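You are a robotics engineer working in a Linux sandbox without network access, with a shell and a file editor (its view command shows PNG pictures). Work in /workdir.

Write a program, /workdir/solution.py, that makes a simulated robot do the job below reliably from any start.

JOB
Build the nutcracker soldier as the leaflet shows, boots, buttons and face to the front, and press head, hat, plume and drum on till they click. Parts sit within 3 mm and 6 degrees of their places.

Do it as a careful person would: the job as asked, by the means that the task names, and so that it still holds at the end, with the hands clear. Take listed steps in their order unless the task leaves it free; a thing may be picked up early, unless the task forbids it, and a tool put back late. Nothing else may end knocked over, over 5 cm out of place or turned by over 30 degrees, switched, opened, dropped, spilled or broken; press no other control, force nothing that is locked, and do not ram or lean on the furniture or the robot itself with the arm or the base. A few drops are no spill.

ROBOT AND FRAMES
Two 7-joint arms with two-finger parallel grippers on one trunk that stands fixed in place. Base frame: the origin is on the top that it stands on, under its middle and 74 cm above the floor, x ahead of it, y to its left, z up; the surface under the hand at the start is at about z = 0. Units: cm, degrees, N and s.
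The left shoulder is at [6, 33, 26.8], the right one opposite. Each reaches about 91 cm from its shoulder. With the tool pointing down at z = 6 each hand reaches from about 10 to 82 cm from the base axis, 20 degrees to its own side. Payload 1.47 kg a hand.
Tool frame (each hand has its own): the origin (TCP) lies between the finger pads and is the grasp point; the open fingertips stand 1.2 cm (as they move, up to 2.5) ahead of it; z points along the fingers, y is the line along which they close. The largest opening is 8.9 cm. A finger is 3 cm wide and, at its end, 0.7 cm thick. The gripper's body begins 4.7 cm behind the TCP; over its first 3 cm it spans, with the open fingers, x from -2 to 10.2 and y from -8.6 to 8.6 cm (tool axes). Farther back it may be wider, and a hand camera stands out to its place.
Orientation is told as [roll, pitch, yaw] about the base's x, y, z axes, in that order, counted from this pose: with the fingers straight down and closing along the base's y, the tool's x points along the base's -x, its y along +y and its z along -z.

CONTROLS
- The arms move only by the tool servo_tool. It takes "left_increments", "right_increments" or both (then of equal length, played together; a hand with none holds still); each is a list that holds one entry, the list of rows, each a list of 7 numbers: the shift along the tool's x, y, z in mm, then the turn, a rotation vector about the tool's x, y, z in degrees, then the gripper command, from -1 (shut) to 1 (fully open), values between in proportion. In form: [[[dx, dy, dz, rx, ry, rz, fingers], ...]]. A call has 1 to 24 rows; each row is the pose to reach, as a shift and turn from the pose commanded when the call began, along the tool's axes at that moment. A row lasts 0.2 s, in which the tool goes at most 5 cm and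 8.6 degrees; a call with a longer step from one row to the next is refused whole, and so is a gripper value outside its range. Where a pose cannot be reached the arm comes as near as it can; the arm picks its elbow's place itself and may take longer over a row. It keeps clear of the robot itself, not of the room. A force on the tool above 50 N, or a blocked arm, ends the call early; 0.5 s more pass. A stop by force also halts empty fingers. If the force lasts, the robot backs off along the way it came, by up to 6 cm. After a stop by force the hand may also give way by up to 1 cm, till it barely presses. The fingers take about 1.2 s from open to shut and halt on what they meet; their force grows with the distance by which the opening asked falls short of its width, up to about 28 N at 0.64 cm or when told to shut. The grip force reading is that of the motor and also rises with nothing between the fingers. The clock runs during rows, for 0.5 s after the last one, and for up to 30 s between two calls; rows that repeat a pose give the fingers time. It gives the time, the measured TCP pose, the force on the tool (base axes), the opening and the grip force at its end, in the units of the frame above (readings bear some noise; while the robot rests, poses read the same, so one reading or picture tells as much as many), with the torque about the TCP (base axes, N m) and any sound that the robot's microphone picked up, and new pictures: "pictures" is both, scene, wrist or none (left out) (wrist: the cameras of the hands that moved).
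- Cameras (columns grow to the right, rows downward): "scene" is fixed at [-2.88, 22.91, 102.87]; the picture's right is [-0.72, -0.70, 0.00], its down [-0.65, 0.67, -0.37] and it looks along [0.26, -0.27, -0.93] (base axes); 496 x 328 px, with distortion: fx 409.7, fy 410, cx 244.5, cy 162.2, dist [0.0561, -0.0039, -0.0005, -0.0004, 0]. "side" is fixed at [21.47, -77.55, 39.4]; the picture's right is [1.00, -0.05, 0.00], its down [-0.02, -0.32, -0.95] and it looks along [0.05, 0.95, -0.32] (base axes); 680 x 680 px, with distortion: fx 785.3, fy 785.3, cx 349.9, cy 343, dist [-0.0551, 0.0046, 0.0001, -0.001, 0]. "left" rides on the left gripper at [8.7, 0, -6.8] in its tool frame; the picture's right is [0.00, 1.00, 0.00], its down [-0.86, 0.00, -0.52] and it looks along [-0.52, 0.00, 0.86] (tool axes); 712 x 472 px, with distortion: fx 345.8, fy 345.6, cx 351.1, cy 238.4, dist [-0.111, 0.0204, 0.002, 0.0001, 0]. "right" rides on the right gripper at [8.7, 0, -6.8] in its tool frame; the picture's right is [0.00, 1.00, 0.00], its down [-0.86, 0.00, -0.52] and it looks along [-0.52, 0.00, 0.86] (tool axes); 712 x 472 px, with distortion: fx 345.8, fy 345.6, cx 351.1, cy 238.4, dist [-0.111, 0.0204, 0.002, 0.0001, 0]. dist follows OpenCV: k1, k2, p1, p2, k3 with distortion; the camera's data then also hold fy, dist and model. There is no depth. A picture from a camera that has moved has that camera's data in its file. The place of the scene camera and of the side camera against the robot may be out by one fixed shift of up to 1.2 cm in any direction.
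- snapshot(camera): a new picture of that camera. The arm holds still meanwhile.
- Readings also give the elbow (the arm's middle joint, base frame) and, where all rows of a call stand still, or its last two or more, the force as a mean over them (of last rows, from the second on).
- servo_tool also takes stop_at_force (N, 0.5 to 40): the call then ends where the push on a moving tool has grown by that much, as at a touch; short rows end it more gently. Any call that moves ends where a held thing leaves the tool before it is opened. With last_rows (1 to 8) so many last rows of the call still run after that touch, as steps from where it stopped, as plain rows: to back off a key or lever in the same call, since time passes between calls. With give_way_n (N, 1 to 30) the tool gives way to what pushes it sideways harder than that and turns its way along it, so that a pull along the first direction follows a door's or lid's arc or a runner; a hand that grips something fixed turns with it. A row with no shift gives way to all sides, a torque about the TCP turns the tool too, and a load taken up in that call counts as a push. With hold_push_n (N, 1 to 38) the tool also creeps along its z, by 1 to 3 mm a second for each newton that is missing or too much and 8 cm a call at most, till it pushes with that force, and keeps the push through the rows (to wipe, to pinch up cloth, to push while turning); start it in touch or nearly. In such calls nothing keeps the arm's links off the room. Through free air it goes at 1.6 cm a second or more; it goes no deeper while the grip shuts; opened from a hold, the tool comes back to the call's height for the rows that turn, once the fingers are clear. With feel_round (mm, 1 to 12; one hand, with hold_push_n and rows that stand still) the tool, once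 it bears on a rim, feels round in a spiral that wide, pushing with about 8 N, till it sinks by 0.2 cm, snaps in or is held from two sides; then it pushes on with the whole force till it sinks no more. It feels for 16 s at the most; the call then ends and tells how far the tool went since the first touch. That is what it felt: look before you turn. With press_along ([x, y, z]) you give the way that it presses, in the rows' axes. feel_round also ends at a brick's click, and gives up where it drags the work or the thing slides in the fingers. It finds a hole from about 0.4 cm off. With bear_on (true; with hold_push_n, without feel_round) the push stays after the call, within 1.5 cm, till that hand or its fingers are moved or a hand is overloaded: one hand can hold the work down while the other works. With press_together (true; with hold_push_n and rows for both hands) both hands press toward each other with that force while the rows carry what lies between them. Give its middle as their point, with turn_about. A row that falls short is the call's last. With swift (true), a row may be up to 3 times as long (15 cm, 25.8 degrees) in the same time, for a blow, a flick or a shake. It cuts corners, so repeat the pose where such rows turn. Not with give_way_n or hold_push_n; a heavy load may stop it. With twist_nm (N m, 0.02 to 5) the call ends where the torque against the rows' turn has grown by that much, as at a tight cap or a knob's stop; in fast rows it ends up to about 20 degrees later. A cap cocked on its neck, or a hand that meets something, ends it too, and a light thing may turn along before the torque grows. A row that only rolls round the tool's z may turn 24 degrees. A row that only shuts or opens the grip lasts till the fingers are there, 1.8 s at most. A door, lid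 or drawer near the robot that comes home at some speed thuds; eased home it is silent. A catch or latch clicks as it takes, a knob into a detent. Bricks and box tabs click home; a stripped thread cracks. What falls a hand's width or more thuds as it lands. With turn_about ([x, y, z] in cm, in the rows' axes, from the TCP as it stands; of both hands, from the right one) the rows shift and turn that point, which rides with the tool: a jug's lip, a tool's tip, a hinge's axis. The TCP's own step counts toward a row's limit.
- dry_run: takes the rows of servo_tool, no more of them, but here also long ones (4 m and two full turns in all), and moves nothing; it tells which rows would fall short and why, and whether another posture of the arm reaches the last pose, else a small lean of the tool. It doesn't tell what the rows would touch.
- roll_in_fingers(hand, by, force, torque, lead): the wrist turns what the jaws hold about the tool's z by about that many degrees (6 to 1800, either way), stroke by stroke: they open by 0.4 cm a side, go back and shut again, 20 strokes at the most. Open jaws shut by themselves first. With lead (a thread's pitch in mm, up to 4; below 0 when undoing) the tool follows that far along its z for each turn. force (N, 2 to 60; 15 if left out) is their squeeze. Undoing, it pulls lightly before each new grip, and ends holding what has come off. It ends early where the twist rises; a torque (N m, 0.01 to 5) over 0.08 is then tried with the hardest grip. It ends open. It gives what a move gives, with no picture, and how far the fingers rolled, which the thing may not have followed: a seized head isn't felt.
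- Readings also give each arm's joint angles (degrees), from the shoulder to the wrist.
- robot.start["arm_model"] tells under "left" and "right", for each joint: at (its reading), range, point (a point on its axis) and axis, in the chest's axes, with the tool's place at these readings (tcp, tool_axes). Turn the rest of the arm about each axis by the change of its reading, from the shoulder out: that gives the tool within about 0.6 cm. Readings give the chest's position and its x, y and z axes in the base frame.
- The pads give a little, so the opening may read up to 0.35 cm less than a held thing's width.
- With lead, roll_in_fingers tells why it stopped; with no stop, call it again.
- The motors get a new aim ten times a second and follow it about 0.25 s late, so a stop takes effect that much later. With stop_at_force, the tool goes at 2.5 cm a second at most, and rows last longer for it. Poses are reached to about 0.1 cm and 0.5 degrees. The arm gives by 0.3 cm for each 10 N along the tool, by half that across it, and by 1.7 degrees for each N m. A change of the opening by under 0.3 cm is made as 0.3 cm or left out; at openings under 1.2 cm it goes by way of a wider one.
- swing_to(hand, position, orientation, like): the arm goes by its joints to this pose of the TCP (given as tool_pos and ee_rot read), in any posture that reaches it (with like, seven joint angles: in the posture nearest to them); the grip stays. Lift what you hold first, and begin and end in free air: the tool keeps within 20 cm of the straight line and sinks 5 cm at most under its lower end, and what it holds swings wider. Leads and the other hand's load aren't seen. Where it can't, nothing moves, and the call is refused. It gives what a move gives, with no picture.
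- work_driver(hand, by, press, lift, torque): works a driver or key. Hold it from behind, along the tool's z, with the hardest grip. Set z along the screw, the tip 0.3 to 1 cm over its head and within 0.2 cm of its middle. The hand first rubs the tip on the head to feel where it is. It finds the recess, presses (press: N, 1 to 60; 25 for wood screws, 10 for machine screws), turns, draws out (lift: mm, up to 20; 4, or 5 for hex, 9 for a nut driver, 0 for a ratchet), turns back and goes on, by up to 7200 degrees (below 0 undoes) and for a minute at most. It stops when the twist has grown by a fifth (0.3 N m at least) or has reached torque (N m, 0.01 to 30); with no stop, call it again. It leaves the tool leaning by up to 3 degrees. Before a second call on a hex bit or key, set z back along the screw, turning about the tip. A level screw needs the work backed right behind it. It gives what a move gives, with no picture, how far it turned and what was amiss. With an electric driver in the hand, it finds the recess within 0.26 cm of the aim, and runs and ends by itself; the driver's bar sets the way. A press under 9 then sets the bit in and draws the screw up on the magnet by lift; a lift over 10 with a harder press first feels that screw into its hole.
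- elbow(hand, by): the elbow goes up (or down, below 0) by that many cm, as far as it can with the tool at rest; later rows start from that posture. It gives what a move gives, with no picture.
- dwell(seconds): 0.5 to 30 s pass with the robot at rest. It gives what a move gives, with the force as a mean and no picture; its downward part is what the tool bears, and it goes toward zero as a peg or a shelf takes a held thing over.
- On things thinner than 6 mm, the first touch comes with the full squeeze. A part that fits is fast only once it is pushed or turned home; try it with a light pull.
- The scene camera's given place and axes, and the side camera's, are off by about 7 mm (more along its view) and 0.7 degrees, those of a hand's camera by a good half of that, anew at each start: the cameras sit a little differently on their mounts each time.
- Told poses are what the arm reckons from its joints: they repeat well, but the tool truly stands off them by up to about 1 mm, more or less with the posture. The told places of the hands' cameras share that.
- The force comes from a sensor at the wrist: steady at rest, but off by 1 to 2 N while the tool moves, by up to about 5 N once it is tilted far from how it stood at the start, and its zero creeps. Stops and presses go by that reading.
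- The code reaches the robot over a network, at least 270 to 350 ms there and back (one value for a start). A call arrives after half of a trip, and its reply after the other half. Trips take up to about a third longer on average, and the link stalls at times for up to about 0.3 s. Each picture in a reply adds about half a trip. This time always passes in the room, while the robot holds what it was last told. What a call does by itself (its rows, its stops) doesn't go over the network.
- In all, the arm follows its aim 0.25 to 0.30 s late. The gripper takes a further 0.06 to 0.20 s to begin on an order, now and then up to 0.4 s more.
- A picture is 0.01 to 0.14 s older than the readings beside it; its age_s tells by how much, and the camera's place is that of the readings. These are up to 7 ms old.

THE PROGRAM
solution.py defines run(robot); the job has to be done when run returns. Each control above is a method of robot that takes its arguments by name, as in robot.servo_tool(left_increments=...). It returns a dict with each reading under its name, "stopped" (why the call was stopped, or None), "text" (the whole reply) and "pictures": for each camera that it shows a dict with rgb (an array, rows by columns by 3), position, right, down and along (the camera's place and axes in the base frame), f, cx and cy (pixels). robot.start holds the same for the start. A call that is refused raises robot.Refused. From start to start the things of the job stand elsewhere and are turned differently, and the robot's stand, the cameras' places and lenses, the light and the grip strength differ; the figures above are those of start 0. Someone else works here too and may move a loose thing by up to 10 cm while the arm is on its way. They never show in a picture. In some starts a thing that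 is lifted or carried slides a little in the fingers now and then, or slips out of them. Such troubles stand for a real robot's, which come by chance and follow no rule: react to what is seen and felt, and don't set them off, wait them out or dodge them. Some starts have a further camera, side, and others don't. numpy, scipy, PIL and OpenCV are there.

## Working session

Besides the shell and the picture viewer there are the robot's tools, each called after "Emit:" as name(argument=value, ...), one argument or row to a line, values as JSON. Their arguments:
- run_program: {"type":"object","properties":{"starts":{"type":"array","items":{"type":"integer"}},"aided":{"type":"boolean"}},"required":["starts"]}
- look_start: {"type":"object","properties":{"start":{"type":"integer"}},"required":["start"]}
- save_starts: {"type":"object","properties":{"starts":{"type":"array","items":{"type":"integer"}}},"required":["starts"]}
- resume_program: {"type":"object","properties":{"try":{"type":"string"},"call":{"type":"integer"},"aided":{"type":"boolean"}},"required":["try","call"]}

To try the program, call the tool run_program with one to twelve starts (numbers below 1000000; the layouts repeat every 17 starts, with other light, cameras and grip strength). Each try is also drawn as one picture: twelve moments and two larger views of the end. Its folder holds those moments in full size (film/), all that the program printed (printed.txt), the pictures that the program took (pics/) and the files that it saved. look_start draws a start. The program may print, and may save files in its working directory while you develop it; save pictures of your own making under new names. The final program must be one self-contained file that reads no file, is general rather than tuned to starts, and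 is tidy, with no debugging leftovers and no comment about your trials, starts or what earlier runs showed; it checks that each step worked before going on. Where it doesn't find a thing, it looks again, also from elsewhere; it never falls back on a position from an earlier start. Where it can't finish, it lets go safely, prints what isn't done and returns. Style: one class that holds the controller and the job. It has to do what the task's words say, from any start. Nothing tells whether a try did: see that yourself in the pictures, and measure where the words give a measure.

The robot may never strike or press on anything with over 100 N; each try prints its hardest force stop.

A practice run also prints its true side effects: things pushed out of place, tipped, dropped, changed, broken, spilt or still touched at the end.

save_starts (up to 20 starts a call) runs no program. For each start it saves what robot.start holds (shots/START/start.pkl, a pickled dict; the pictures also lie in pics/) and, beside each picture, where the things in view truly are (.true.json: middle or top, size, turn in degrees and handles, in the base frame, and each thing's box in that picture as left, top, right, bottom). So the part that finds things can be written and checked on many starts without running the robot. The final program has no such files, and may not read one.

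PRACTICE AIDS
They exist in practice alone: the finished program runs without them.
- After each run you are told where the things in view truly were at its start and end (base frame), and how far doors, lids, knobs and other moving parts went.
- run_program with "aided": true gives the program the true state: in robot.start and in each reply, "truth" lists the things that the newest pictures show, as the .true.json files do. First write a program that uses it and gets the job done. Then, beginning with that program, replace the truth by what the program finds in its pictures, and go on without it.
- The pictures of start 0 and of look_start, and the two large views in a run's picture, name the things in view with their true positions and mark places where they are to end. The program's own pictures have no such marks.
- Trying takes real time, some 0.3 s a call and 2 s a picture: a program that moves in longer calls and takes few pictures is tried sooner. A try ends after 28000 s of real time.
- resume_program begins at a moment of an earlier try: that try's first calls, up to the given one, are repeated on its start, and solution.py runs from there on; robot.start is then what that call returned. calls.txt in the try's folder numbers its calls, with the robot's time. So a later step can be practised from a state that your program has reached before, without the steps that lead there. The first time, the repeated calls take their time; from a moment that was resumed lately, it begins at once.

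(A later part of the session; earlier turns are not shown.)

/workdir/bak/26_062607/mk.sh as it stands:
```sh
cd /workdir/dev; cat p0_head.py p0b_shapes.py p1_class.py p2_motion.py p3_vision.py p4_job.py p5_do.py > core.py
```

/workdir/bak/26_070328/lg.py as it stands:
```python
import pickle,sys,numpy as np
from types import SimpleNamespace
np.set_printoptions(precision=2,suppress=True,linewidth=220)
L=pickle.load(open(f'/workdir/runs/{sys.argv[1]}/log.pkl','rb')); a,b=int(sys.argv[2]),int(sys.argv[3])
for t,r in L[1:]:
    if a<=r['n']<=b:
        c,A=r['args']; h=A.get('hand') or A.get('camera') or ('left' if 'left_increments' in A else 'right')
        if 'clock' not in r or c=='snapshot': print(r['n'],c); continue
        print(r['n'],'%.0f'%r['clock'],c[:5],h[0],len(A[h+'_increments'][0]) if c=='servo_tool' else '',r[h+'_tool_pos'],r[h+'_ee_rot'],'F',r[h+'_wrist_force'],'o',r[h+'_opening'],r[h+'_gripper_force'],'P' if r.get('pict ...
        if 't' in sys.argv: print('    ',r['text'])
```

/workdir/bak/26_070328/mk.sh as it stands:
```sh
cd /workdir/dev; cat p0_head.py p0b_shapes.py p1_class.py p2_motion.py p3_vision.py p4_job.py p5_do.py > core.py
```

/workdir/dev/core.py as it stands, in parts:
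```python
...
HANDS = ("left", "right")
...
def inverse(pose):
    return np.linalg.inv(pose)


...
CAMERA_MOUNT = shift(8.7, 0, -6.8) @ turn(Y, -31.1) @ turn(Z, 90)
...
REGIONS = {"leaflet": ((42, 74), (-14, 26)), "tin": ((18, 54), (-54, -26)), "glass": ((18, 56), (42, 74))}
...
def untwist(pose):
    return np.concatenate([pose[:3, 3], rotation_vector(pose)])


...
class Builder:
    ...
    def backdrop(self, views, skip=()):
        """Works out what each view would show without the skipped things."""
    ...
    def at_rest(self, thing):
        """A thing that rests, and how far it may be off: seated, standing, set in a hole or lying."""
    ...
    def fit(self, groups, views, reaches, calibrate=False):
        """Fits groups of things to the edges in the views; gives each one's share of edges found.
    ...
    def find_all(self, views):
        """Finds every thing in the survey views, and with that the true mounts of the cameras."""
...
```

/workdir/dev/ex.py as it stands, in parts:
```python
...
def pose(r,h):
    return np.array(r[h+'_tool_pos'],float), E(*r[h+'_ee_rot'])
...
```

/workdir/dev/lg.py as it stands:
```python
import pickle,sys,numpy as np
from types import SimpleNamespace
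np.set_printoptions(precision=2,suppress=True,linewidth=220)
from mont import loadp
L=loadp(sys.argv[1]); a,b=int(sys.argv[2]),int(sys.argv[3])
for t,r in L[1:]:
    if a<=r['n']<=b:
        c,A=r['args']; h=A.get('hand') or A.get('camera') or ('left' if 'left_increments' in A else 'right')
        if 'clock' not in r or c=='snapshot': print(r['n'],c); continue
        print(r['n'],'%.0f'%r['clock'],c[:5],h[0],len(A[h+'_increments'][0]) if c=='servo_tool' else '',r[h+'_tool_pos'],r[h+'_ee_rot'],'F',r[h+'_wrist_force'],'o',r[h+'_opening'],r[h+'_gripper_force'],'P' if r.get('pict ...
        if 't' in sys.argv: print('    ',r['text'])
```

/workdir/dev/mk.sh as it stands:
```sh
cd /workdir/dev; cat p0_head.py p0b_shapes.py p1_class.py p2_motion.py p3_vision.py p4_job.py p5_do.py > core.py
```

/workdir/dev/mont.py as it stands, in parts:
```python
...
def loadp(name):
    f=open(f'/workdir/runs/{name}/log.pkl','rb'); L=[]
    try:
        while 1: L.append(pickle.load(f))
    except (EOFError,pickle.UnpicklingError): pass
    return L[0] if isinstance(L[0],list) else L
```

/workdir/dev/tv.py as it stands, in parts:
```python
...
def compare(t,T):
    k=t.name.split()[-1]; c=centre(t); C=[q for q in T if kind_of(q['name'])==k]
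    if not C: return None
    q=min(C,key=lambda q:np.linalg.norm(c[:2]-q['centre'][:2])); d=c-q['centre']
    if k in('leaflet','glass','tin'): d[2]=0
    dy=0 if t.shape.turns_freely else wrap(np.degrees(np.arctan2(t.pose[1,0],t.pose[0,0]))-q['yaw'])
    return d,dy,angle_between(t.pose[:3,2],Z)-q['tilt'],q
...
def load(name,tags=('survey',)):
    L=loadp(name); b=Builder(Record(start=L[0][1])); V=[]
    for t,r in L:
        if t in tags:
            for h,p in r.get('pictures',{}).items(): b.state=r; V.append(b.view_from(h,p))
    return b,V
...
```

```bash
cd /workdir/dev; cat p5_do.py; cat dev.py x2.py tv.py
```

```text
    # ---------------------------------------------------------------------------- taking

    def start_of(self, hand, paths, costs):
        """Goes to the start of the best of these paths, for a picture; gives its index or None."""
        self.park(OTHER[hand])
        plan = self.cheapest(hand, paths, costs, self.carried_balls(hand), self.robot_balls(OTHER[hand]))
        return plan.index if plan and self.travel(hand, plan, "wrist") else None

    def back_off(self, hand, distance):
        self.move(hand, [self.aim[hand] @ shift(z=-distance)], pace=1.0)

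    def take(self, thing, plan):
        """Grips a part as planned; tells whether it is in the hand."""
        hand, width, planned = plan.hand, thing.shape.width, thing.pose @ plan.grasp
        self.set_fingers(hand, width + GAPE)
        if self.start_of(hand, self.pick_paths(thing, planned[None]), np.zeros(1)) is None:
            self.failures.append((hand, planned))
            return False
        self.inspect(thing, self.observe(hand))
        distance, angle = gap(planned, thing.pose @ plan.grasp)
        self.note('inspect', '%.2f %.1f' % (distance, angle), [t.name for t in self.lost_things()])
        if self.lost_things() or distance > 0.4 or angle > 6:
            return False
        path = self.pick_paths(thing, (thing.pose @ plan.grasp)[None])[0]
        self.move(hand, path[1:3], pace=2.5, pictures="wrist")
        thing.lost = self.has_moved(thing, self.picture(hand))
        if thing.lost:
            self.note('moved late')
            self.back_off(hand, 4.0)
            return False
        if self.move(hand, path[3:4], pace=0.5, stop_at_force=6) and self.arrived(hand, path[3]):
            self.set_fingers(hand, 0.0)
            if -0.45 < self.opening(hand) - width < 0.3:
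                thing.hand, thing.views, thing.studied = hand, [], False
                thing.grip = thing.taken = self.centred(thing)
                return True
            self.set_fingers(hand, width + GAPE)
        self.note('take failed', self.opening(hand))
        self.back_off(hand, 7.0)
        self.failures.append((hand, planned))
        thing.lost = not thing.seat
        return False

    def centred(self, thing):
        """A part's place in the hand once the fingers have pushed its axis to their middle."""
        into_tool = inverse(self.tool(thing.hand))
        found = into_tool @ self.held(thing, FIRM).frame
        axis = unit(found[:3, 2] * [1, 0, 1])
        wanted = frame(np.cross(Y, axis), Y, axis, found[:3, 3] * [1, 0, 1])
        return wanted @ inverse(found) @ into_tool @ thing.pose

    def let_go(self, thing, pose):
        """Opens the hand that holds a part, which then stands at this pose, and draws back."""
        hand, thing.hand, thing.pose = thing.hand, None, pose
        self.set_fingers(hand, thing.shape.width + RELEASE)
        self.back_off(hand, 6.0)

    # --------------------------------------------------------------------------- placing

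    def short_of(self, thing, seat):
        """How far a part still is from home, along its joint."""
        joint = (0, 0, thing.shape.joint)
        return self.way_out(seat) @ (transform(thing.pose, joint) - transform(self.goal(seat), joint))

    def carry_to(self, thing, seats):
        """Carries a held part to over the handiest of the seats; gives it and the part's turn in it."""
        hand, options, paths, costs = thing.hand, [], [], []
        for seat in seats:
            twirls = spins(Z, AZIMUTHS if seat.any_spin or (thing.shape.turns_freely and seat.base) else [0])
            tools = self.goal(seat) @ twirls @ inverse(thing.grip)
            options += [(seat, twirl) for twirl in twirls]
            paths += list(self.place_paths(seat, tools))
            costs += list(self.tightness(tools, thing, RELEASE, 0.0))
        index = self.start_of(hand, np.array(paths), np.array(costs)) if options else None
        return None if index is None or not thing.hand else options[index]

    def line_up(self, thing, seat, twirl, offset):
        """Brings a held part just before its seat by sight; gives the tool's pose for it at home."""
        hand = thing.hand
        for look in range(4):
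            view = self.observe(hand)
            seen = self.check_grip(thing, view), not seat.base or self.check_base(seat, view)
            home = moved_by(self.goal(seat) @ twirl @ inverse(thing.grip), offset)
            hover = self.place_paths(seat, home[None])[0, 1]
            self.note('line', seen, untwist(inverse(self.goal(seat) @ twirl) @ thing.pose), untwist(inverse(thing.taken) @ thing.grip))
            if not seen[1] or self.tightness(home, thing, RELEASE, -0.1) == np.inf:
                return None
            distance, angle = gap(self.aim[hand], hover)
            if look and distance < 0.07 and angle < 1.5:
                break
            if not (self.move(hand, [hover], pace=0.6, pictures="wrist", stop_at_force=5) and thing.hand):
                return None
        return home

    def lower_in(self, thing, seat, home):
        """Lowers a held part into its joint; tells whether it went in."""
        hand, rest = thing.hand, self.force(thing.hand)
        for height, force in ((seat.depth - 0.45, 3), (-0.1, 4)):
            self.move(hand, [moved_by(home, height * Z)], pace=0.15, stop_at_force=force)
            self.note('in', untwist(inverse(home) @ self.tool(hand)), self.force(hand) - rest, '%.2f' % self.short_of(thing, seat))
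            if not thing.hand or self.short_of(thing, seat) > max(seat.depth - 0.3, 0.5):
                return False
        return True

    def slide_in(self, thing, seat, home):
        """Slides an arm's peg into the coat, watching that the figure does not give way instead."""
        hand, coat, way, rest = thing.hand, self.things[seat.base], self.way_out(seat), self.force(thing.hand)
        upright, foot = coat.pose, self.things["plinth"].pose @ shift(0, 0.8, PLINTH_TOP)
        for left in (1.2, 0.8, 0.35, -0.1):
            self.move(hand, [moved_by(home, left * way)], pace=0.15, pictures="wrist", stop_at_force=5)
            if not thing.hand:
                break
            view = self.picture(hand)
            self.backdrop([view])
            self.fit([Record(things=[coat], frame=foot, slack=(0.05, 0.05, 0.05, 1.0, 2.0, 1.0))], [view], (20, 10, 4, 2))
            self.check_grip(thing, view)
            short = self.short_of(thing, seat)
            self.note('slide', left, '%.2f' % short, untwist(inverse(upright) @ coat.pose), self.force(hand) - rest)
            if short - left > 0.33:
                break
        coat.pose = upright
        return bool(thing.hand) and short < 0.22

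    def press(self, hand, home, most):
        """Presses down, from a touch near the tool's home pose, till a click; tells if there was one."""
        snaps, rest = self.snaps, self.force(hand)
        for _ in range(9):
            offset = self.tool(hand)[:3, 3] - home[:3, 3]
            if self.snaps > snaps or self.force(hand)[2] - rest[2] > most or offset[2] < -0.3:
                break
            self.move(hand, [moved_by(self.aim[hand], [*(-0.7 * offset[:2]), -0.17])], pace=0.1)
            self.note('press', self.tool(hand)[:3, 3] - home[:3, 3], self.force(hand) - rest, self.state.get('heard'))
        self.move(hand, [moved_by(home, (self.tool(hand)[2, 3] - home[2, 3] + 0.05) * Z)], pace=0.3)
        return self.snaps > snaps

    def put(self, thing, seats):
        """Puts a held part into one of the seats and lets go; tells whether that worked."""
        hand, chosen = thing.hand, self.carry_to(thing, seats)
        if not chosen:
            return False
        (seat, twirl), snaps = chosen, self.snaps
        sideways = thing.kind == "arm" and seat.base == "coat"
        for offset in ARM_OFFSETS if sideways else PEG_OFFSETS:
            home = self.line_up(thing, seat, twirl, self.things["plinth"].pose[:3, :3] @ offset)
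            if home is None:
                return False
            if (self.slide_in if sideways else self.lower_in)(thing, seat, home):
                break
            self.move(hand, self.place_paths(seat, home[None])[0, 1:2], pace=0.3, pictures="wrist")
            if not thing.hand:
                return False
        else:
            return False
        thing.clicked = seat.clicks and (self.snaps > snaps or self.press(hand, home, 13))
        if not thing.hand:
            return False
        self.let_go(thing, self.goal(seat) @ twirl)
        if any(seat is each for each in STEPS[thing.kind]):
            thing.seat, thing.fault, thing.corrections = seat, 0.0, 0
        else:
            thing.lost = True
        return True

    def deliver(self, thing, seat):
        """Lifts a gripped part and puts it into a seat, or else down in a safe place."""
        hand = thing.hand
        self.move(hand, [moved_by(self.aim[hand], 4 * Z)], pace=1.0)
        for _ in range(2):
            if not thing.hand or self.put(thing, [seat]):
                return
            self.note('put failed')
            if thing.hand:
                self.move(hand, [moved_by(self.aim[hand], 1.5 * self.way_out(seat) + 3 * Z)], pace=1.0)
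                self.audit(self.things["plinth"])
                self.recover()
        self.failures.append((hand, self.goal(seat) @ inverse(thing.grip)))
        for places in (self.stands, self.beds):
            if thing.hand:
                self.put(thing, places(thing))

    def press_with_fingertips(self, thing):
        """Presses a part home from above."""
        height, opening = PRESS_AT[thing.kind]
        tools = (thing.pose @ shift(z=height) @ spins(Z, AZIMUTHS) @ TOOL_DOWN @ shift(z=-fingertip(opening)))
        paths = np.stack([moved_by(tools, 4 * Z), moved_by(tools, 0.8 * Z), tools], 1)
        balls = hand_balls(opening)
        room = self.room(tools, balls, skip=[thing.name])
        costs = np.where(room > 0.2, -room, np.inf)
        plans = [self.cheapest(hand, paths, costs, balls, self.parked_balls(OTHER[hand])) for hand in HANDS]
        plan = min(filter(None, plans), key=lambda each: each.cost + self.parked(each.hand), default=None)
        if plan:
            hand, snaps = plan.hand, self.snaps
            self.set_fingers(hand, opening)
            if self.start_of(hand, plan.path[None], np.zeros(1)) is not None:
                self.move(hand, plan.path[1:2], pace=1.0, stop_at_force=4)
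                self.move(hand, plan.path[2:], pace=0.15, stop_at_force=3)
                thing.clicked = self.snaps > snaps or self.press(hand, plan.path[2], 30)
                self.back_off(hand, 5.0)

    def straighten(self, thing):
        """Grips a part that is in its seat, and turns and pushes it to its place."""
        seat, plan = thing.seat, self.plan_transfer(thing, [thing.seat])
        if plan and self.take(thing, plan):
            twirl = inverse(self.goal(seat)) @ thing.pose
            twirl = turn(Z, np.degrees(np.arctan2(twirl[1, 0], twirl[0, 0])) * thing.shape.turns_freely)
            home = self.goal(seat) @ twirl @ inverse(thing.grip)
            self.move(plan.hand, [moved_by(home, 0.07 * Z)], pace=0.3, stop_at_force=8)
            self.move(plan.hand, [moved_by(home, 0.07 * Z - 0.15 * self.way_out(seat))], pace=0.15, stop_at_force=6)
            if thing.hand:
                self.let_go(thing, self.goal(seat) @ twirl)

    # ------------------------------------------------------------------------- the job

    def audit(self, thing):
        """Looks at the figure from its front and measures a part, or for the plinth all parts."""
        plinth = self.things["plinth"]
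        whole, front = thing is plinth, np.degrees(np.arctan2(*plinth.pose[1::-1, 1]))
        target = transform(thing.pose, (0, 0, 10.0 if whole else min(thing.shape.height / 2, 2.5)))
        views = self.views_of(target, front + np.array([-25, 25]), 35, 27 if whole else 20)
        if not views:
            return
        self.backdrop(views)
        plinth.lost = self.fit([self.at_rest(plinth)], views, (8, 4, 2))[0] < 0.4
        for part in [] if plinth.lost else self.stack(plinth)[1:]:
            if part.seat and (whole or part is thing or (thing.seat and part.name == thing.seat.base)):
                self.measure(part, views)

    def measure(self, part, views):
        """Finds what share of its tolerance a seated part is off its place, or that it is gone."""
        goal, believed, joint = self.goal(part.seat), part.pose, shift(z=part.shape.joint)
        self.fit([self.at_rest(part)], views, (8, 4))
        if part.kind in ("leg", "head") and len(self.stack(part)) == 1:
            self.find_spin(part, views)
        share = self.fit([self.at_rest(part)], views, (3, 2))[0]
        if share < 0.45 and any(self.has_moved(part, view) for view in views):
            self.note('gone', part.name, share)
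            for rider in self.stack(part):
                rider.seat, rider.clicked, rider.lost = None, False, True
            return
        off = untwist(inverse((believed if part.shape.turns_freely else goal) @ joint) @ part.pose @ joint)
        off[5] *= not part.shape.turns_freely
        part.fault = max(np.linalg.norm(off[:3]) / 0.3, np.linalg.norm(off[3:]) / 6)
        part.views = list(views) if self.needs_work(part) else []
        self.note('audit', part.name, '%.2f' % share, off, '%.2f' % part.fault)
        if part.fault < 0.7:
            self.shift_stack(part, believed if part.shape.turns_freely else goal @ turn(Z, off[5]))

    def needs_work(self, part):
        """Whether a part is not in its seat, or is worth another correction. Legs are set
        more closely while they can still be reached."""
        if not part.seat:
            return True
        covered = len(self.stack(part)) > 1 or (part.kind == "leg" and self.things["coat"].seat)
        limit = 0.9 if covered else 0.45 if part.kind == "leg" else 0.7
        return part.corrections < 3 and (part.fault > limit or (part.seat.clicks and not part.clicked))

    def work_on(self, thing, seats):
        """Does the next thing that this part needs."""
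        if not thing.seat:
            if not thing.studied:
                self.study(thing)
            plan = None if thing.lost else self.plan_step(thing, seats)
            self.note('plan', plan and (plan.hand, plan.seat.base, round(plan.cost, 1), untwist(plan.grasp)))
            if plan and self.take(thing, plan):
                self.deliver(thing, plan.seat)
        else:
            thing.corrections += 1
            (self.press_with_fingertips if thing.seat.clicks and not thing.clicked else self.straighten)(thing)
        if thing.seat:
            self.audit(thing)

    def look_round(self):
        for hand in HANDS:
            self.move(hand, [moved_by(self.aim[hand], max(37 - self.aim[hand][2, 3], 0.1) * Z)])
        self.find_all(self.survey())

    def next_part(self):
        """The first part in the leaflet's order that needs work, with the seats it may take."""
        for kind in STEPS:
            parts = [thing for thing in self.things.values() if thing.kind == kind and self.needs_work(thing)]
            for part in parts:
                if part.seat:
                    return part, [part.seat]
            if parts:
                return self.first_of(parts, self.free_seats(parts[0]))
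        return None, []

    def build(self):
        checked = False
        for _ in range(24):
            self.checkpoint('next')
            self.recover()
            thing, seats = self.next_part()
            if not thing and checked:
                break
            checked = not thing
            if checked:
                self.audit(self.things["plinth"])
                continue
            for _ in range(8):
                self.checkpoint(thing.name)
                self.work_on(thing, seats)
                self.recover()
                if thing.hand or not self.needs_work(thing):
                    break
            if not thing.seat:
                break
        for hand in HANDS:
            self.park(hand)
        missing = [thing.name for thing in self.things.values() if thing.kind in STEPS and (not thing.seat or thing.fault > 1 or thing.clicked != thing.seat.clicks)]
        print("Not done: " + ", ".join(missing) if missing else "The soldier is built.")
from core import *
import pickle,time,sys,os,glob,traceback,warnings; warnings.simplefilter('ignore')
np.set_printoptions(precision=2,suppress=True,linewidth=220)
ALLSEATS=[s for v in STEPS.values() for s in v]
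class Dev(Builder):
    def __init__(s,robot):
        super().__init__(robot); s.log=open('log.pkl','wb'); s.first=robot.start; pickle.dump(('start',{k:v for k,v in robot.start.items() if k!='pictures'}),s.log); s.tag='survey'; s.n=0; s.out=open('notes.txt','w'); s.t0=time.time()
    def note(s,*a):
        a=[x if not isinstance(x,tuple) else ' '.join(map(str,x)) for x in a]
        print('%d %.0f'%(s.n,s.state['clock']),s.tag,*a,file=s.out,flush=True)
    def call(s,control,**a):
        s.n+=1
        try: r=super().call(control,**a)
        except s.robot.Refused as e: s.note('REFUSED',control,e,{k:np.round(v,1) for k,v in a.items() if k in('position','orientation','like')}); raise
        pickle.dump((s.tag,dict(r,n=s.n,args=(control,a),belief={k:(t.pose,t.hand) for k,t in s.things.items()},mount=dict(s.mount))),s.log); s.log.flush()
        if r.get('stopped'): s.note('STOP',r['stopped'][:70] if 'as was asked' not in r['stopped'] else 'touch')
        if r.get('heard'): s.note('HEARD',r['heard'])
        return r
    def recover(s):
        if s.lost_things():
            s.note('recover',[t.name for t in s.lost_things()]); super().recover(); s.note('still lost',[t.name for t in s.lost_things()])
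    def checkpoint(s,tag):
        s.tag=tag
        T={k:{a:(v if a!='seat' or v is None else [i for i,x in enumerate(ALLSEATS) if x is v][0]) for a,v in vars(t).items() if a not in('shape','views')} for k,t in s.things.items()}
        pickle.dump((T,s.mount,s.asked,s.aim),open('cp%d.pkl'%s.n,'wb'))
    def restore(s,folder,n):
        T,s.mount,s.asked,s.aim=pickle.load(open(f'{folder}/cp{n}.pkl','rb')); s.n=n
        for k,t in T.items():
            vars(s.things[k]).update(t,studied=False)
            if t['seat'] is not None: s.things[k].seat=ALLSEATS[t['seat']]
def run(robot,Dev=Dev):
    resumed=robot.start['clock']>0
    if resumed:
        folder,n=open('/workdir/dev/resume.txt').read().split(); folder='/workdir/runs/'+folder; now=robot.start
        b=Dev(Record(start=pickle.load(open(folder+'/start.pkl','rb')))); b.robot=robot; b.state=now; b.restore(folder,int(n)); pickle.dump(b.first,open('start.pkl','wb'))
    else: b=Dev(robot); pickle.dump(robot.start,open('start.pkl','wb'))
    try:
        if not resumed: b.look_round()
        b.build()
    except Exception: print(traceback.format_exc()[-900:])
    finally:
        import resource; print('real %.0f cpu %.0f mem %.0f'%(time.time()-b.t0,time.process_time(),resource.getrusage(0).ru_maxrss/1e3))
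from dev import *
import dev
class X2(Dev):
    def build(s):
        s.checkpoint('close'); P=s.things['plinth'].pose
        for hand in HANDS:
            s.park(OTHER[hand])
            for heading,slope,distance in ((0,80,14),(90,50,17),(180,80,14),(270,50,17),(45,35,20),(135,65,25)):
                poses,grid=s.viewpoints(hand,transform(P,(0,0,1.8)),heading+np.arange(-45,46,15),(slope,slope+10,slope-10),(distance,distance+2,distance+4,distance+7))
                balls=s.carried_balls(hand); costs=np.abs(grid-[heading,slope,distance])@[1/30,1/15,1/3]; costs[s.room(poses,balls,enough=2.0)<1.5]=np.inf
                plan=s.cheapest(hand,poses[:,None],costs,balls,s.parked_balls(OTHER[hand]))
                if plan and s.travel(hand,plan,'wrist'): s.note('view',hand,grid[plan.index])
def run(robot): dev.run(robot,X2)
from core import *
import pickle,sys,time,glob,warnings; warnings.simplefilter('ignore')
from mont import mont,loadp
OFF=dict(leg=(0,-.5),arm=(-.81,0),head=(0,-.24))
NAMES={'leaflet':'leaflet','plinth':'plinth','leg':'leg','coat':'coat','arm':'arm','head':'head','plume':'plume','soldier hat':'hat','staff':'staff','drum':'drum','rack':'rack','tin':'tin','glass':'glass'}
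def kind_of(n): return next((k for w,k in NAMES.items() if w in n and 'twine' not in n),None)
def centre(t):
    k=t.name.split()[-1]; return transform(t.pose,[*OFF.get(k,(0,0)),t.shape.height/2])
def compare(t,T):
    k=t.name.split()[-1]; c=centre(t); C=[q for q in T if kind_of(q['name'])==k]
    if not C: return None
    q=min(C,key=lambda q:np.linalg.norm(c[:2]-q['centre'][:2])); d=c-q['centre']
    if k in('leaflet','glass','tin'): d[2]=0
    dy=0 if t.shape.turns_freely else wrap(np.degrees(np.arctan2(t.pose[1,0],t.pose[0,0]))-q['yaw'])
    return d,dy,angle_between(t.pose[:3,2],Z)-q['tilt'],q
def scene(b): return [one for t in b.opaque() for one in placed(t.shape.solids,t.pose)]
def overlay(b,v,names=None):
    im=v.rgb.copy(); sc=scene(b)+v.robot
    for t in b.things.values():
        if t.pose is None or names and t.name not in names: continue
        e=model_edges(placed(t.shape.solids,t.pose),sc,v,b.camera(v))
        for p in to_pixels(v,e.spots): cv2.circle(im,(int(p[0]*16),int(p[1]*16)),12,(0,255,255),-1,cv2.LINE_AA,4)
    return im
def load(name,tags=('survey',)):
    L=loadp(name); b=Builder(Record(start=L[0][1])); V=[]
    for t,r in L:
        if t in tags:
            for h,p in r.get('pictures',{}).items(): b.state=r; V.append(b.view_from(h,p))
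    return b,V
if __name__=='__main__':
  for s in sys.argv[1:]:
    n=f'006_start{s}'; b,V=load(n); M,T=pickle.load(open(f'/workdir/runs/{n}/mount.pkl','rb')); t0=time.time()
    T=[t for t in T if 'glass' not in t['name']]; T+=[dict(name='glass',centre=np.add(t['centre'],[3.3,99.1,0]),yaw=0,tilt=0) for t in T if 'wood sta' in t['name']]
    b.find_all(V); out=[]; q={t.name:0 for t in b.things.values() if t.lost}
    for t in b.things.values():
        c=compare(t,T)
        if c is None: out.append('%s?%s'%(t.name,np.round(t.pose[:2,3]))); continue
        d,dy,dt,_=c; lim={'glass':4,'tin':2,'leaflet':.5}.get(t.name,.2)
        if np.linalg.norm(d)>lim or abs(dy)>5 or abs(dt)>4 or q.get(t.name,1)<.6: out.append('%s d=%s yaw %.0f tilt %.0f q %.2f m %.2f'%(t.name,np.round(d,1),dy,dt,q.get(t.name,1),getattr(t,'match',9)))
    pickle.dump({k:t.pose for k,t in b.things.items()},open(f'/workdir/dev/lay{s}.pkl','wb'))
    print(s,'%.0fs'%(time.time()-t0),'; '.join(out),flush=True)
  mont([overlay(b,v) for v in V],4,scale=.68)
```

```bash
cd /workdir/dev; cat mont.py tt.py rp.py lg.py | head -80; for s in 0 2 3 4 9 14 15 16; do echo == $s; cat ../runs/013_start$s/notes.txt | cut -c1-100 | awk '{printf "%s | ", $0} END {print ""}' | sed 's/close view //g'; done
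```

```text
import cv2,numpy as np,pickle,sys
def mont(ims,cols,out='/workdir/view/a.png',labels=None,scale=1):
    H=max(i.shape[0] for i in ims); W=max(i.shape[1] for i in ims); rows=-(-len(ims)//cols)
    M=np.zeros((rows*H,cols*W,3),np.uint8)
    for k,i in enumerate(ims):
        i=np.ascontiguousarray(i).copy()
        if labels: cv2.putText(i,str(labels[k]),(4,16),0,.55,(255,255,0),1,cv2.LINE_AA)
        M[k//cols*H:k//cols*H+i.shape[0],k%cols*W:k%cols*W+i.shape[1]]=i
    if scale!=1: M=cv2.resize(M,None,fx=scale,fy=scale,interpolation=cv2.INTER_AREA if scale<1 else cv2.INTER_CUBIC)
    cv2.imwrite(out,M[...,::-1])
def load(run):
    import glob
    return pickle.load(open(glob.glob(f'/workdir/runs/{run:03d}_*/log.pkl')[0],'rb'))
def pics(log): return [(t,c,p) for t,r in log for c,p in r.get('pictures',{}).items()]
def proj(p,X):
    X=np.asarray(X,float)-p['position']; z=X@p['along']; x=X@p['right']/z; y=X@p['down']/z
    k1,k2,p1,p2,k3=p['dist']; r=x*x+y*y; d=1+r*(k1+r*(k2+r*k3))
    return np.stack([p['f']*(x*d+2*p1*x*y+p2*(r+2*x*x))+p['cx'],p['fy']*(y*d+p1*(r+2*y*y)+2*p2*x*y)+p['cy']],-1)
def rect(p,o,u,v,ur,vr,s=30,grid=1,gamma=.6):
    U,V=np.meshgrid(np.arange(ur[0],ur[1],1/s),np.arange(vr[0],vr[1],1/s))
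    X=np.array(o)+U[...,None]*np.array(u)+V[...,None]*np.array(v)
    m=proj(p,X).astype('f4'); im=cv2.remap(p['rgb'],m[...,0],m[...,1],cv2.INTER_CUBIC)
    im=(255*(im/255.)**gamma).astype('u1'); ov=im.copy()
    if grid:
      for a in range(int(np.ceil(ur[0]/grid))*grid,int(ur[1])+1,grid):
        x=int(round((a-ur[0])*s)); cv2.line(ov,(x,0),(x,9999),(0,255,0) if a else (255,0,0),1); cv2.putText(im,str(a),(x+1,30),0,.4,(255,0,0)); cv2.putText(ov,str(a),(x+1,30),0,.4,(255,0,0))
      for a in range(int(np.ceil(vr[0]/grid))*grid,int(vr[1])+1,grid):
        x=int(round((a-vr[0])*s)); cv2.line(ov,(0,x),(9999,x),(0,255,0) if a else (255,0,0),1); cv2.putText(im,str(a),(1,x-1),0,.4,(255,0,0)); cv2.putText(ov,str(a),(1,x-1),0,.4,(255,0,0))
    return cv2.addWeighted(im,.7,ov,.3,0)
def loadp(name):
    f=open(f'/workdir/runs/{name}/log.pkl','rb'); L=[]
    try:
        while 1: L.append(pickle.load(f))
    except (EOFError,pickle.UnpicklingError): pass
    return L[0] if isinstance(L[0],list) else L
from rp import *
run=sys.argv[1]; L=loadp(run); names=sys.argv[2].replace('_',' ').split(','); a,z=int(sys.argv[3]),int(sys.argv[4])
for _,r in L[1:]:
    if a<=r['n']<=z and r.get('pictures') and 'truth' in r:
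        o=str(r['n'])
        for k in names:
            t=Record(name=k,pose=r['belief'][k][0],shape=SHAPES[k.split()[-1]]); q=compare(t,r['truth'])
            if q: o+=' | %s%s d%s y%.0f (t%.0f)'%(k[-5:],'*' if r['belief'][k][1] else '',np.round(q[0],2),q[1],q[3]['tilt'])
        print(o)
"""replay helpers: builder with beliefs as logged after call n"""
from dev import *
from tv import compare,overlay,scene,kind_of,centre
from mont import mont,loadp
def at(run,n,L=None):
    L=L or loadp(run); b=Builder(Record(start=pickle.load(open(f'/workdir/runs/{run}/start.pkl','rb'))))
    r=[r for t,r in L[1:] if r['n']==n][0]; last=[r for t,r in L[1:] if r['n']<=n and 'left_tool_pos' in r][-1]
    b.state={**last,'pictures':r.get('pictures',{})}; b.mount=dict(r['mount'])
    cps=sorted(int(f.split('cp')[-1][:-4]) for f in glob.glob(f'/workdir/runs/{run}/cp*.pkl')); cp=[c for c in cps if c<n]
    if cp:
        for k,t in pickle.load(open(f'/workdir/runs/{run}/cp{cp[-1]}.pkl','rb'))[0].items():
            if t['seat'] is not None: b.things[k].seat=ALLSEATS[t['seat']]
    for k,(p,h) in r['belief'].items():
        t=b.things[k]; t.pose=p; t.hand=h
        if h: t.grip=inverse(b.tool(h))@p
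    V=[b.view_from(h,p) for h,p in b.state['pictures'].items()]
    return b,(V[0] if V else None),r
def crop(b,v,im,point,half=70,scale=3):
    s=transform(inverse(b.camera(v)),point); c=to_pixels(v,s[:2]/s[2]); M=np.array([[scale,0,scale*(half-c[0])],[0,scale,scale*(half-c[1])]])
    return cv2.warpAffine(im,M,(2*half*scale,)*2,flags=cv2.INTER_CUBIC),M
def shot(b,v,point,names=None,half=70,scale=3,gamma=.7):
    im,M=crop(b,v,(255*(v.rgb/255)**gamma).astype('u1'),point,half,scale); sc=scene(b)+v.robot
    for t in b.things.values():
        if t.pose is None or names is not None and t.name not in names: continue
        e=model_edges(placed(t.shape.solids,t.pose),sc,v,b.camera(v))
        for p in to_pixels(v,e.spots)@M[:,:2].T+M[:,2]: cv2.circle(im,(int(p[0]*16),int(p[1]*16)),16,(0,255,255),-1,cv2.LINE_AA,4)
    return im
if __name__=='__main__':
    run,name=sys.argv[1],sys.argv[2].replace('_',' '); L=loadp(run); ims=[]; lab=[]
    half=int(os.environ.get('H',75))
    for n in sys.argv[3:]:
        b,v,r=at(run,int(n),L); t=b.things[name]; c=transform(t.pose,(0,0,float(os.environ.get('Z',t.shape.height/2))))
        ims.append(shot(b,v,c,None if not os.environ.get('RAW') else [],half,max(1,round(230/half)))); q=compare(t,r['truth']) if 'truth' in r else None
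        lab.append(n+(' d%s y%.0f t%.0f'%(np.round(q[0],2),q[1],q[2]) if q else ''))
    mont(ims,min(4,len(ims)),labels=lab)
import pickle,sys,numpy as np
== 0
16 64 left [ 0 80 14] | 17 68 left [90 50 17] | 18 72 left [180  80  14] | 19 76 left [270  50  17] | 22 86 left [45 35 20] | 23 90 left [135  65  25] | 27 103 right [ 0 80 14] | 30 114 right [90 50 17] | 31 118 right [180  80  14] | 32 122 right [270  50  17] | 33 128 right [45 45 20] | 36 138 right [135  65  25] | 
== 2
16 67 left [ 0 80 14] | 17 71 left [90 50 17] | 18 75 left [180  80  14] | 19 79 left [270  50  17] | 22 88 left [45 35 20] | 23 93 left [135  65  25] | 27 106 right [ 0 80 14] | 30 117 right [90 50 17] | 31 121 right [180  80  14] | 32 125 right [270  50  17] | 33 131 right [45 35 20] | 36 141 right [135  65  25] | 
== 3
17 67 left [ 0 80 14] | 18 71 left [90 50 17] | 19 75 left [180  80  14] | 20 80 left [270  50  17] | 23 88 left [45 35 20] | 24 92 left [135  65  25] | 28 105 right [ 0 80 14] | 31 116 right [90 50 17] | 32 120 right [180  80  14] | 33 125 right [270  50  17] | 34 130 right [45 35 20] | 37 140 right [135  65  25] | 
== 4
16 63 left [ 0 80 14] | 17 67 left [90 50 17] | 18 71 left [180  80  14] | 19 76 left [270  50  17] | 22 85 left [45 35 20] | 23 89 left [135  65  25] | 27 102 right [ 0 80 14] | 30 113 right [90 50 17] | 31 117 right [180  80  14] | 32 121 right [270  50  17] | 33 126 right [45 45 20] | 36 136 right [135  65  25] | 
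== 9
16 65 left [ 0 80 14] | 17 69 left [90 50 17] | 18 74 left [180  80  14] | 19 78 left [270  50  17] | 22 87 left [45 35 20] | 23 91 left [135  65  25] | 27 105 right [ 0 80 14] | 30 116 right [90 50 17] | 31 120 right [180  80  14] | 32 124 right [270  50  17] | 33 130 right [45 35 20] | 36 140 right [135  65  25] | 
== 14
17 71 left [ 0 80 14] | 18 75 left [90 50 17] | 19 80 left [180  70  14] | 20 84 left [270  50  17] | 23 93 left [45 35 20] | 24 97 left [135  65  25] | 28 110 right [ 0 80 14] | 31 121 right [90 50 17] | 32 125 right [180  80  14] | 33 129 right [270  50  17] | 34 135 right [45 35 20] | 37 145 right [135  65  25] | 
== 15
16 64 left [ 0 80 14] | 17 68 left [90 50 17] | 18 72 left [180  80  14] | 19 76 left [270  50  17] | 22 85 left [45 35 20] | 23 89 left [135  65  25] | 27 102 right [ 0 80 14] | 30 113 right [90 50 17] | 31 117 right [180  80  14] | 32 122 right [270  50  17] | 33 127 right [60 35 20] | 37 138 right [135  65  25] | 
== 16
16 63 left [ 0 80 14] | 17 67 left [90 50 17] | 18 71 left [180  70  14] | 19 75 left [270  50  17] | 22 84 left [45 35 20] | 23 88 left [135  65  25] | 28 103 right [ 0 80 14] | 31 114 right [90 50 17] | 32 118 right [180  70  14] | 33 122 right [270  50  17] | 35 129 right [45 45 20] | 38 139 right [135  65  25] | 
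```

```bash
cd /workdir/dev; sh mk.sh; cat > c1.py <<'EOF'
from tv import *
np.set_printoptions(precision=2,suppress=True,linewidth=220)
for s in sys.argv[1:]:
    n=f'013_start{s}'; b,V=load(n,('survey','close')); L=loadp(n)
    T={}
    R=[r for t,r in L[1:] if 'truth' in r and r.get('pictures')]
    T=[q for r in R[:8] for q in r['truth']]
    P=[[q['centre'] for q in r['truth'] if 'plinth' in q['name']] for r in R]
    moved=np.ptp([p[0] for p in P if p],axis=0)
    t0=time.time(); b.find_all(V[:8]); out=[]
    for t in b.things.values():
        c=compare(t,T)
        if c is None: out.append('%s?%s'%(t.name,np.round(t.pose[:2,3]))); continue
        d,dy,dt,_=c; lim={'glass':4,'tin':2,'leaflet':.5}.get(t.name,.2)
        if np.linalg.norm(d)>lim or abs(dy)>5 or abs(dt)>4 or t.lost: out.append('%s d=%s yaw %.0f tilt %.0f lost %d'%(t.name,np.round(d,1),dy,dt,t.lost))
    print(s,len(V),'moved',moved,'%.0fs'%(time.time()-t0),'; '.join(out),flush=True)
    pickle.dump({k:t.pose for k,t in b.things.items()},open(f'/workdir/dev/lay{s}.pkl','wb'))
    pickle.dump(({k:(t.pose,t.lost) for k,t in b.things.items()},b.mount,[v.off for v in V]),open(f'/workdir/dev/cal{s}.pkl','wb'))
EOF
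export OMP_NUM_THREADS=1 OPENBLAS_NUM_THREADS=1; python c1.py 0 2 3 4 > o1 & python c1.py 9 14 15 16 > o2; wait; cat o1 o2
```

```text
0 20 moved [0. 0. 0.] 11s 
2 20 moved [0. 0. 0.] 11s glass?[39. 58.]
3 20 moved [0. 0. 0.] 11s glass?[44. 64.]
4 20 moved [0. 0. 0.] 11s 
9 20 moved [8.4 2.3 0. ] 11s tin d=[ 1.2 -2.8  0. ] yaw 0 tilt 0 lost 0; glass?[39. 58.]
14 20 moved [0. 0. 0.] 11s glass?[44. 64.]
15 20 moved [0. 0. 0.] 11s glass?[44. 63.]
16 20 moved [0. 0. 0.] 12s glass?[34. 54.]
```

```bash
cd /workdir/dev; cat > c2.py <<'EOF'
from tv import *
np.set_printoptions(precision=2,suppress=True,linewidth=220)
def setup(s):
    n=f'013_start{s}'; b,V=load(n,('survey','close'))
    P,M,O=pickle.load(open(f'cal{s}.pkl','rb'))
    def reset():
        for k,(p,l) in P.items(): b.things[k].pose=p; b.things[k].lost=l
        b.mount=dict(M)
        for v,o in zip(V,O): v.off=o
    reset(); b.backdrop(V)
    return b,V,reset
if __name__=='__main__':
  for s in sys.argv[1:]:
    b,V,reset=setup(s); M0=dict(b.mount)
    def cal(idx,reaches=(8,4,2,2)):
        reset(); views=[V[i] for i in idx]
        sh=b.fit([b.at_rest(t) for t in b.things.values() if t.name not in REGIONS and not t.lost],views,reaches,calibrate=True)
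        return dict(b.mount),sh
    ref,sh=cal(range(20)); print('==',s,'share',np.round(sh,2))
    for h in HANDS: print(h,'mount',untwist(inverse(CAMERA_MOUNT)@ref[h]))
    def show(lab,M): print('%-12s'%lab,*[untwist(inverse(ref[h])@M[h]) for h in HANDS])
    show('survey',M0)
    for sub in ([0,2],[1,3],[0,1,2,3],[0,3,4]):
        show(str(sub),cal(list(range(8))+[8+i for i in sub]+[14+i for i in sub])[0])
    show('close only',cal(range(8,20))[0])
EOF
export OMP_NUM_THREADS=1 OPENBLAS_NUM_THREADS=1; python c2.py 0 2 3 > o1 & python c2.py 4 14 15 > o2; wait; cat o1 o2
```

```text
== 0 share [0.94 0.97 0.95 0.88 0.91 0.93 0.85 0.82 0.91 0.92 0.91 0.93]
left mount [-0.04  0.12 -0.49 -0.15  0.16  0.45]
right mount [ 0.05  0.13  0.36 -0.19 -0.34 -0.03]
survey       [ 0.02  0.04 -0.01  0.03 -0.01  0.01] [ 0.04  0.03 -0.    0.02 -0.04  0.02]
[0, 2]       [0.   0.01 0.01 0.01 0.01 0.  ] [ 0.    0.    0.01 -0.   -0.01  0.03]
[1, 3]       [ 0.01  0.02 -0.01  0.03 -0.01  0.01] [ 0.01  0.02 -0.01  0.02 -0.    0.  ]
[0, 1, 2, 3] [-0.    0.01  0.    0.01 -0.    0.  ] [-0.    0.01  0.    0.01  0.    0.02]
[0, 3, 4]    [ 0.01 -0.02  0.   -0.02 -0.01  0.01] [ 0.01 -0.01  0.   -0.03 -0.02  0.02]
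close only   [-0.01 -0.01  0.   -0.01 -0.   -0.  ] [-0.01 -0.   -0.    0.01  0.01 -0.01]
== 2 share [0.97 0.96 0.94 0.91 0.94 0.97 0.92 0.79 0.94 0.91 0.91 0.89]
left mount [ 0.17  0.37  0.54 -0.33 -0.09 -0.2 ]
right mount [-0.44  0.12  0.01  0.06  0.16 -0.13]
survey       [ 0.01 -0.   -0.02 -0.03 -0.02 -0.02] [ 0.04  0.04 -0.01 -0.   -0.02 -0.07]
[0, 2]       [ 0.02 -0.01 -0.   -0.03 -0.03 -0.05] [ 0.   -0.    0.01 -0.04 -0.01 -0.05]
[1, 3]       [-0.02  0.01 -0.01 -0.    0.01  0.01] [ 0.    0.01 -0.    0.01  0.02 -0.03]
[0, 1, 2, 3] [ 0.   -0.   -0.   -0.01 -0.01 -0.  ] [ 0.   -0.    0.01 -0.01 -0.   -0.02]
[0, 3, 4]    [ 0.01  0.01 -0.    0.   -0.   -0.01] [ 0.01  0.    0.   -0.01 -0.02 -0.03]
close only   [ 0.01 -0.    0.01  0.   -0.03  0.06] [ 0.01 -0.   -0.    0.02 -0.05  0.08]
== 3 share [0.98 0.99 0.98 0.98 0.96 0.99 0.92 0.84 0.96 0.92 0.92 0.89]
left mount [ 0.26 -0.04 -0.06 -0.21  0.05 -0.18]
right mount [-0.26  0.17  0.64  0.12  0.17  0.17]
survey       [ 0.01  0.01 -0.03 -0.02 -0.01  0.01] [ 0.08  0.04 -0.04  0.02 -0.05 -0.03]
[0, 2]       [ 0.   -0.01  0.01 -0.02  0.    0.02] [-0.   -0.01  0.01 -0.02  0.01  0.01]
[1, 3]       [-0.01  0.02 -0.02  0.01  0.    0.04] [ 0.02  0.03 -0.02  0.03  0.    0.01]
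[0, 1, 2, 3] [-0.    0.01  0.    0.01 -0.    0.03] [ 0.    0.01 -0.    0.01  0.02  0.02]
[0, 3, 4]    [ 0.    0.   -0.01  0.   -0.01  0.  ] [ 0.02  0.02  0.    0.01 -0.01  0.  ]
close only   [-0.   -0.01  0.    0.    0.01 -0.02] [-0.01 -0.01 -0.   -0.01  0.02 -0.02]
== 4 share [0.94 0.97 0.97 0.93 0.89 0.92 0.87 0.75 0.83 0.9  0.84 0.84]
left mount [-0.1  -0.39  1.15 -0.09  0.29 -0.42]
right mount [-0.33 -0.24  0.45 -0.32 -0.18  0.18]
survey       [ 0.01 -0.   -0.01 -0.01  0.   -0.01] [ 0.07  0.07 -0.01  0.06 -0.03 -0.01]
[0, 2]       [ 0.02 -0.01  0.01 -0.01 -0.02 -0.02] [ 0.01  0.    0.    0.   -0.   -0.01]
[1, 3]       [-0.03  0.03 -0.01  0.04  0.05 -0.  ] [-0.    0.02 -0.01  0.03  0.03  0.01]
[0, 1, 2, 3] [-0.01  0.01  0.    0.02  0.01 -0.01] [-0.    0.   -0.    0.01  0.01  0.01]
[0, 3, 4]    [ 0.01 -0.01  0.   -0.01  0.01  0.01] [ 0.02  0.02 -0.01  0.03 -0.01  0.03]
close only   [ 0.01 -0.    0.   -0.   -0.06  0.06] [ 0.   -0.01  0.   -0.01 -0.06  0.06]
== 14 share [0.96 0.98 0.97 0.94 0.92 0.97 0.89 0.86 0.89 0.91 0.92 0.91]
left mount [ 0.21  0.04 -0.7   0.07  0.04  0.09]
right mount [ 0.11  0.05  0.52 -0.04  0.02 -0.33]
survey       [ 0.03 -0.01  0.   -0.03 -0.01 -0.  ] [ 0.03  0.01 -0.03 -0.   -0.06  0.04]
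[0, 2]       [ 0.01  0.    0.02 -0.   -0.01  0.02] [ 0.01 -0.   -0.   -0.   -0.03  0.03]
[1, 3]       [ 0.01  0.01 -0.    0.01  0.01 -0.01] [-0.01 -0.   -0.01  0.    0.01  0.02]
[0, 1, 2, 3] [ 0.    0.01  0.01  0.02 -0.    0.  ] [-0.   -0.    0.    0.    0.01  0.02]
[0, 3, 4]    [ 0.01  0.01 -0.01  0.01 -0.01  0.  ] [ 0.02  0.01 -0.    0.01 -0.02  0.02]
close only   [-0.   -0.   -0.    0.   -0.02  0.01] [ 0. -0.  0. -0. -0. -0.]
== 15 share [0.96 0.97 0.96 0.95 0.91 0.97 0.85 0.81 0.85 0.9  0.9  0.89]
left mount [ 0.11 -0.1   0.3  -0.33 -0.04 -0.3 ]
right mount [-0.09  0.16 -0.06 -0.03 -0.25 -0.01]
survey       [-0.01  0.02 -0.01  0.01  0.02  0.11] [ 0.02  0.03 -0.06  0.01 -0.01  0.08]
[0, 2]       [ 0.   -0.    0.02 -0.    0.    0.05] [ 0.    0.01 -0.   -0.   -0.02  0.05]
[1, 3]       [-0.02 -0.    0.   -0.02  0.04  0.01] [-0.01 -0.01 -0.01 -0.01  0.02  0.02]
[0, 1, 2, 3] [-0.   -0.01  0.02 -0.02  0.01  0.01] [-0.   -0.    0.   -0.01 -0.    0.02]
[0, 3, 4]    [-0.    0.02 -0.    0.01  0.    0.02] [ 0.   -0.   -0.01 -0.01  0.01  0.04]
close only   [-0.   -0.    0.    0.01 -0.02 -0.04] [-0.    0.    0.    0.01 -0.01 -0.02]
```

```bash
cd /workdir/dev; cat > c3.py <<'EOF'
from c2 import *
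b,V,reset=setup(9); M0=dict(b.mount); L=loadp('013_start9')
print([[q['centre'] for q in r['truth'] if 'plinth' in q['name']] for t,r in L[1:] if 'truth' in r and r.get('pictures')])
for h in HANDS: print(h,'survey',untwist(inverse(CAMERA_MOUNT)@M0[h]))
L2=loadp('012_start9'); M=L2[-1][1]['mount']
for h in HANDS: print(h,'012',untwist(inverse(CAMERA_MOUNT)@M[h]))
for k in range(3):
    sh=b.fit([b.at_rest(t) for t in b.things.values() if t.name not in REGIONS and not t.lost and t.name!='plinth'],V,(10,6,3,2),calibrate=True)
    print(np.round(sh,2))
    for h in HANDS: print(h,'all',untwist(inverse(CAMERA_MOUNT)@b.mount[h]))
for v in V: print(v.hand,untwist(v.off))
EOF
export OMP_NUM_THREADS=1 OPENBLAS_NUM_THREADS=1; python c3.py
```

```text
[[[37.0, 6.9, 1.6]], [[37.0, 6.9, 1.6]], [[37.0, 6.9, 1.6]], [[37.0, 6.9, 1.6]], [[37.0, 6.9, 1.6]], [[37.0, 6.9, 1.6]], [[37.0, 6.9, 1.6]], [[37.0, 6.9, 1.6]], [[31.4, 5.4, 1.6]], [[28.6, 4.6, 1.6]], [[28.6, 4.6, 1.6]], [[28.6, 4.6, 1.6]], [[28.6, 4.6, 1.6]], [[28.6, 4.6, 1.6]], [[28.6, 4.6, 1.6]], [[28.6, 4.6, 1.6]], [[28.6, 4.6, 1.6]], [[28.6, 4.6, 1.6]], [[28.6, 4.6, 1.6]], [[28.6, 4.6, 1.6]]]
left survey [ 0.06 -0.09 -0.64 -0.29  0.43  0.23]
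right survey [-0.03  0.13 -0.33 -0.09 -0.39 -0.01]
left 012 [ 0.07 -0.09 -0.64 -0.28  0.42  0.21]
right 012 [-0.03  0.2  -0.32 -0.02 -0.37  0.  ]
[0.93 0.96 0.87 0.92 0.96 0.81 0.8  0.92 0.86 0.84 0.88]
left all [ 0.02 -0.14 -0.59 -0.32  0.49  0.15]
right all [-0.2   0.07 -0.07 -0.1  -0.2   0.04]
[0.93 0.96 0.9  0.92 0.96 0.82 0.8  0.92 0.86 0.85 0.88]
left all [ 0.02 -0.14 -0.59 -0.33  0.49  0.15]
right all [-0.2   0.07 -0.07 -0.1  -0.2   0.03]
[0.93 0.97 0.92 0.92 0.96 0.82 0.8  0.92 0.86 0.84 0.88]
left all [ 0.02 -0.14 -0.59 -0.33  0.49  0.15]
right all [-0.2   0.07 -0.07 -0.1  -0.2   0.03]
left [ 0.   -0.   -0.02  0.01  0.    0.  ]
left [ 0.01  0.01  0.   -0.01  0.01  0.  ]
left [ 0.01  0.01  0.01 -0.03  0.02  0.01]
left [-0.02  0.01  0.01 -0.   -0.03 -0.  ]
right [ 0.04 -0.01 -0.04  0.04  0.07  0.02]
right [ 0.01 -0.02 -0.01  0.02  0.01  0.01]
right [-0.03  0.01 -0.04 -0.   -0.08 -0.04]
right [-0.01  0.04 -0.02 -0.12 -0.02 -0.04]
left [-0.02 -0.05  0.    0.03 -0.02  0.03]
left [ 0.03 -0.02 -0.01  0.    0.03 -0.02]
left [ 0.    0.04  0.03 -0.02 -0.   -0.01]
left [-0.03  0.02  0.01 -0.01 -0.03 -0.02]
left [-0.   -0.02 -0.03  0.01  0.    0.01]
left [ 0.02 -0.01  0.01  0.02  0.02 -0.01]
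right [ 0.    0.05  0.05 -0.03 -0.   -0.02]
right [-0.03 -0.01  0.01  0.02 -0.04  0.02]
right [-0.01 -0.07  0.01  0.04  0.02  0.02]
right [ 0.04 -0.01  0.02  0.01  0.05  0.03]
right [-0.01  0.04  0.02 -0.01 -0.01 -0.01]
right [-0.   -0.02  0.    0.03 -0.    0.  ]
```

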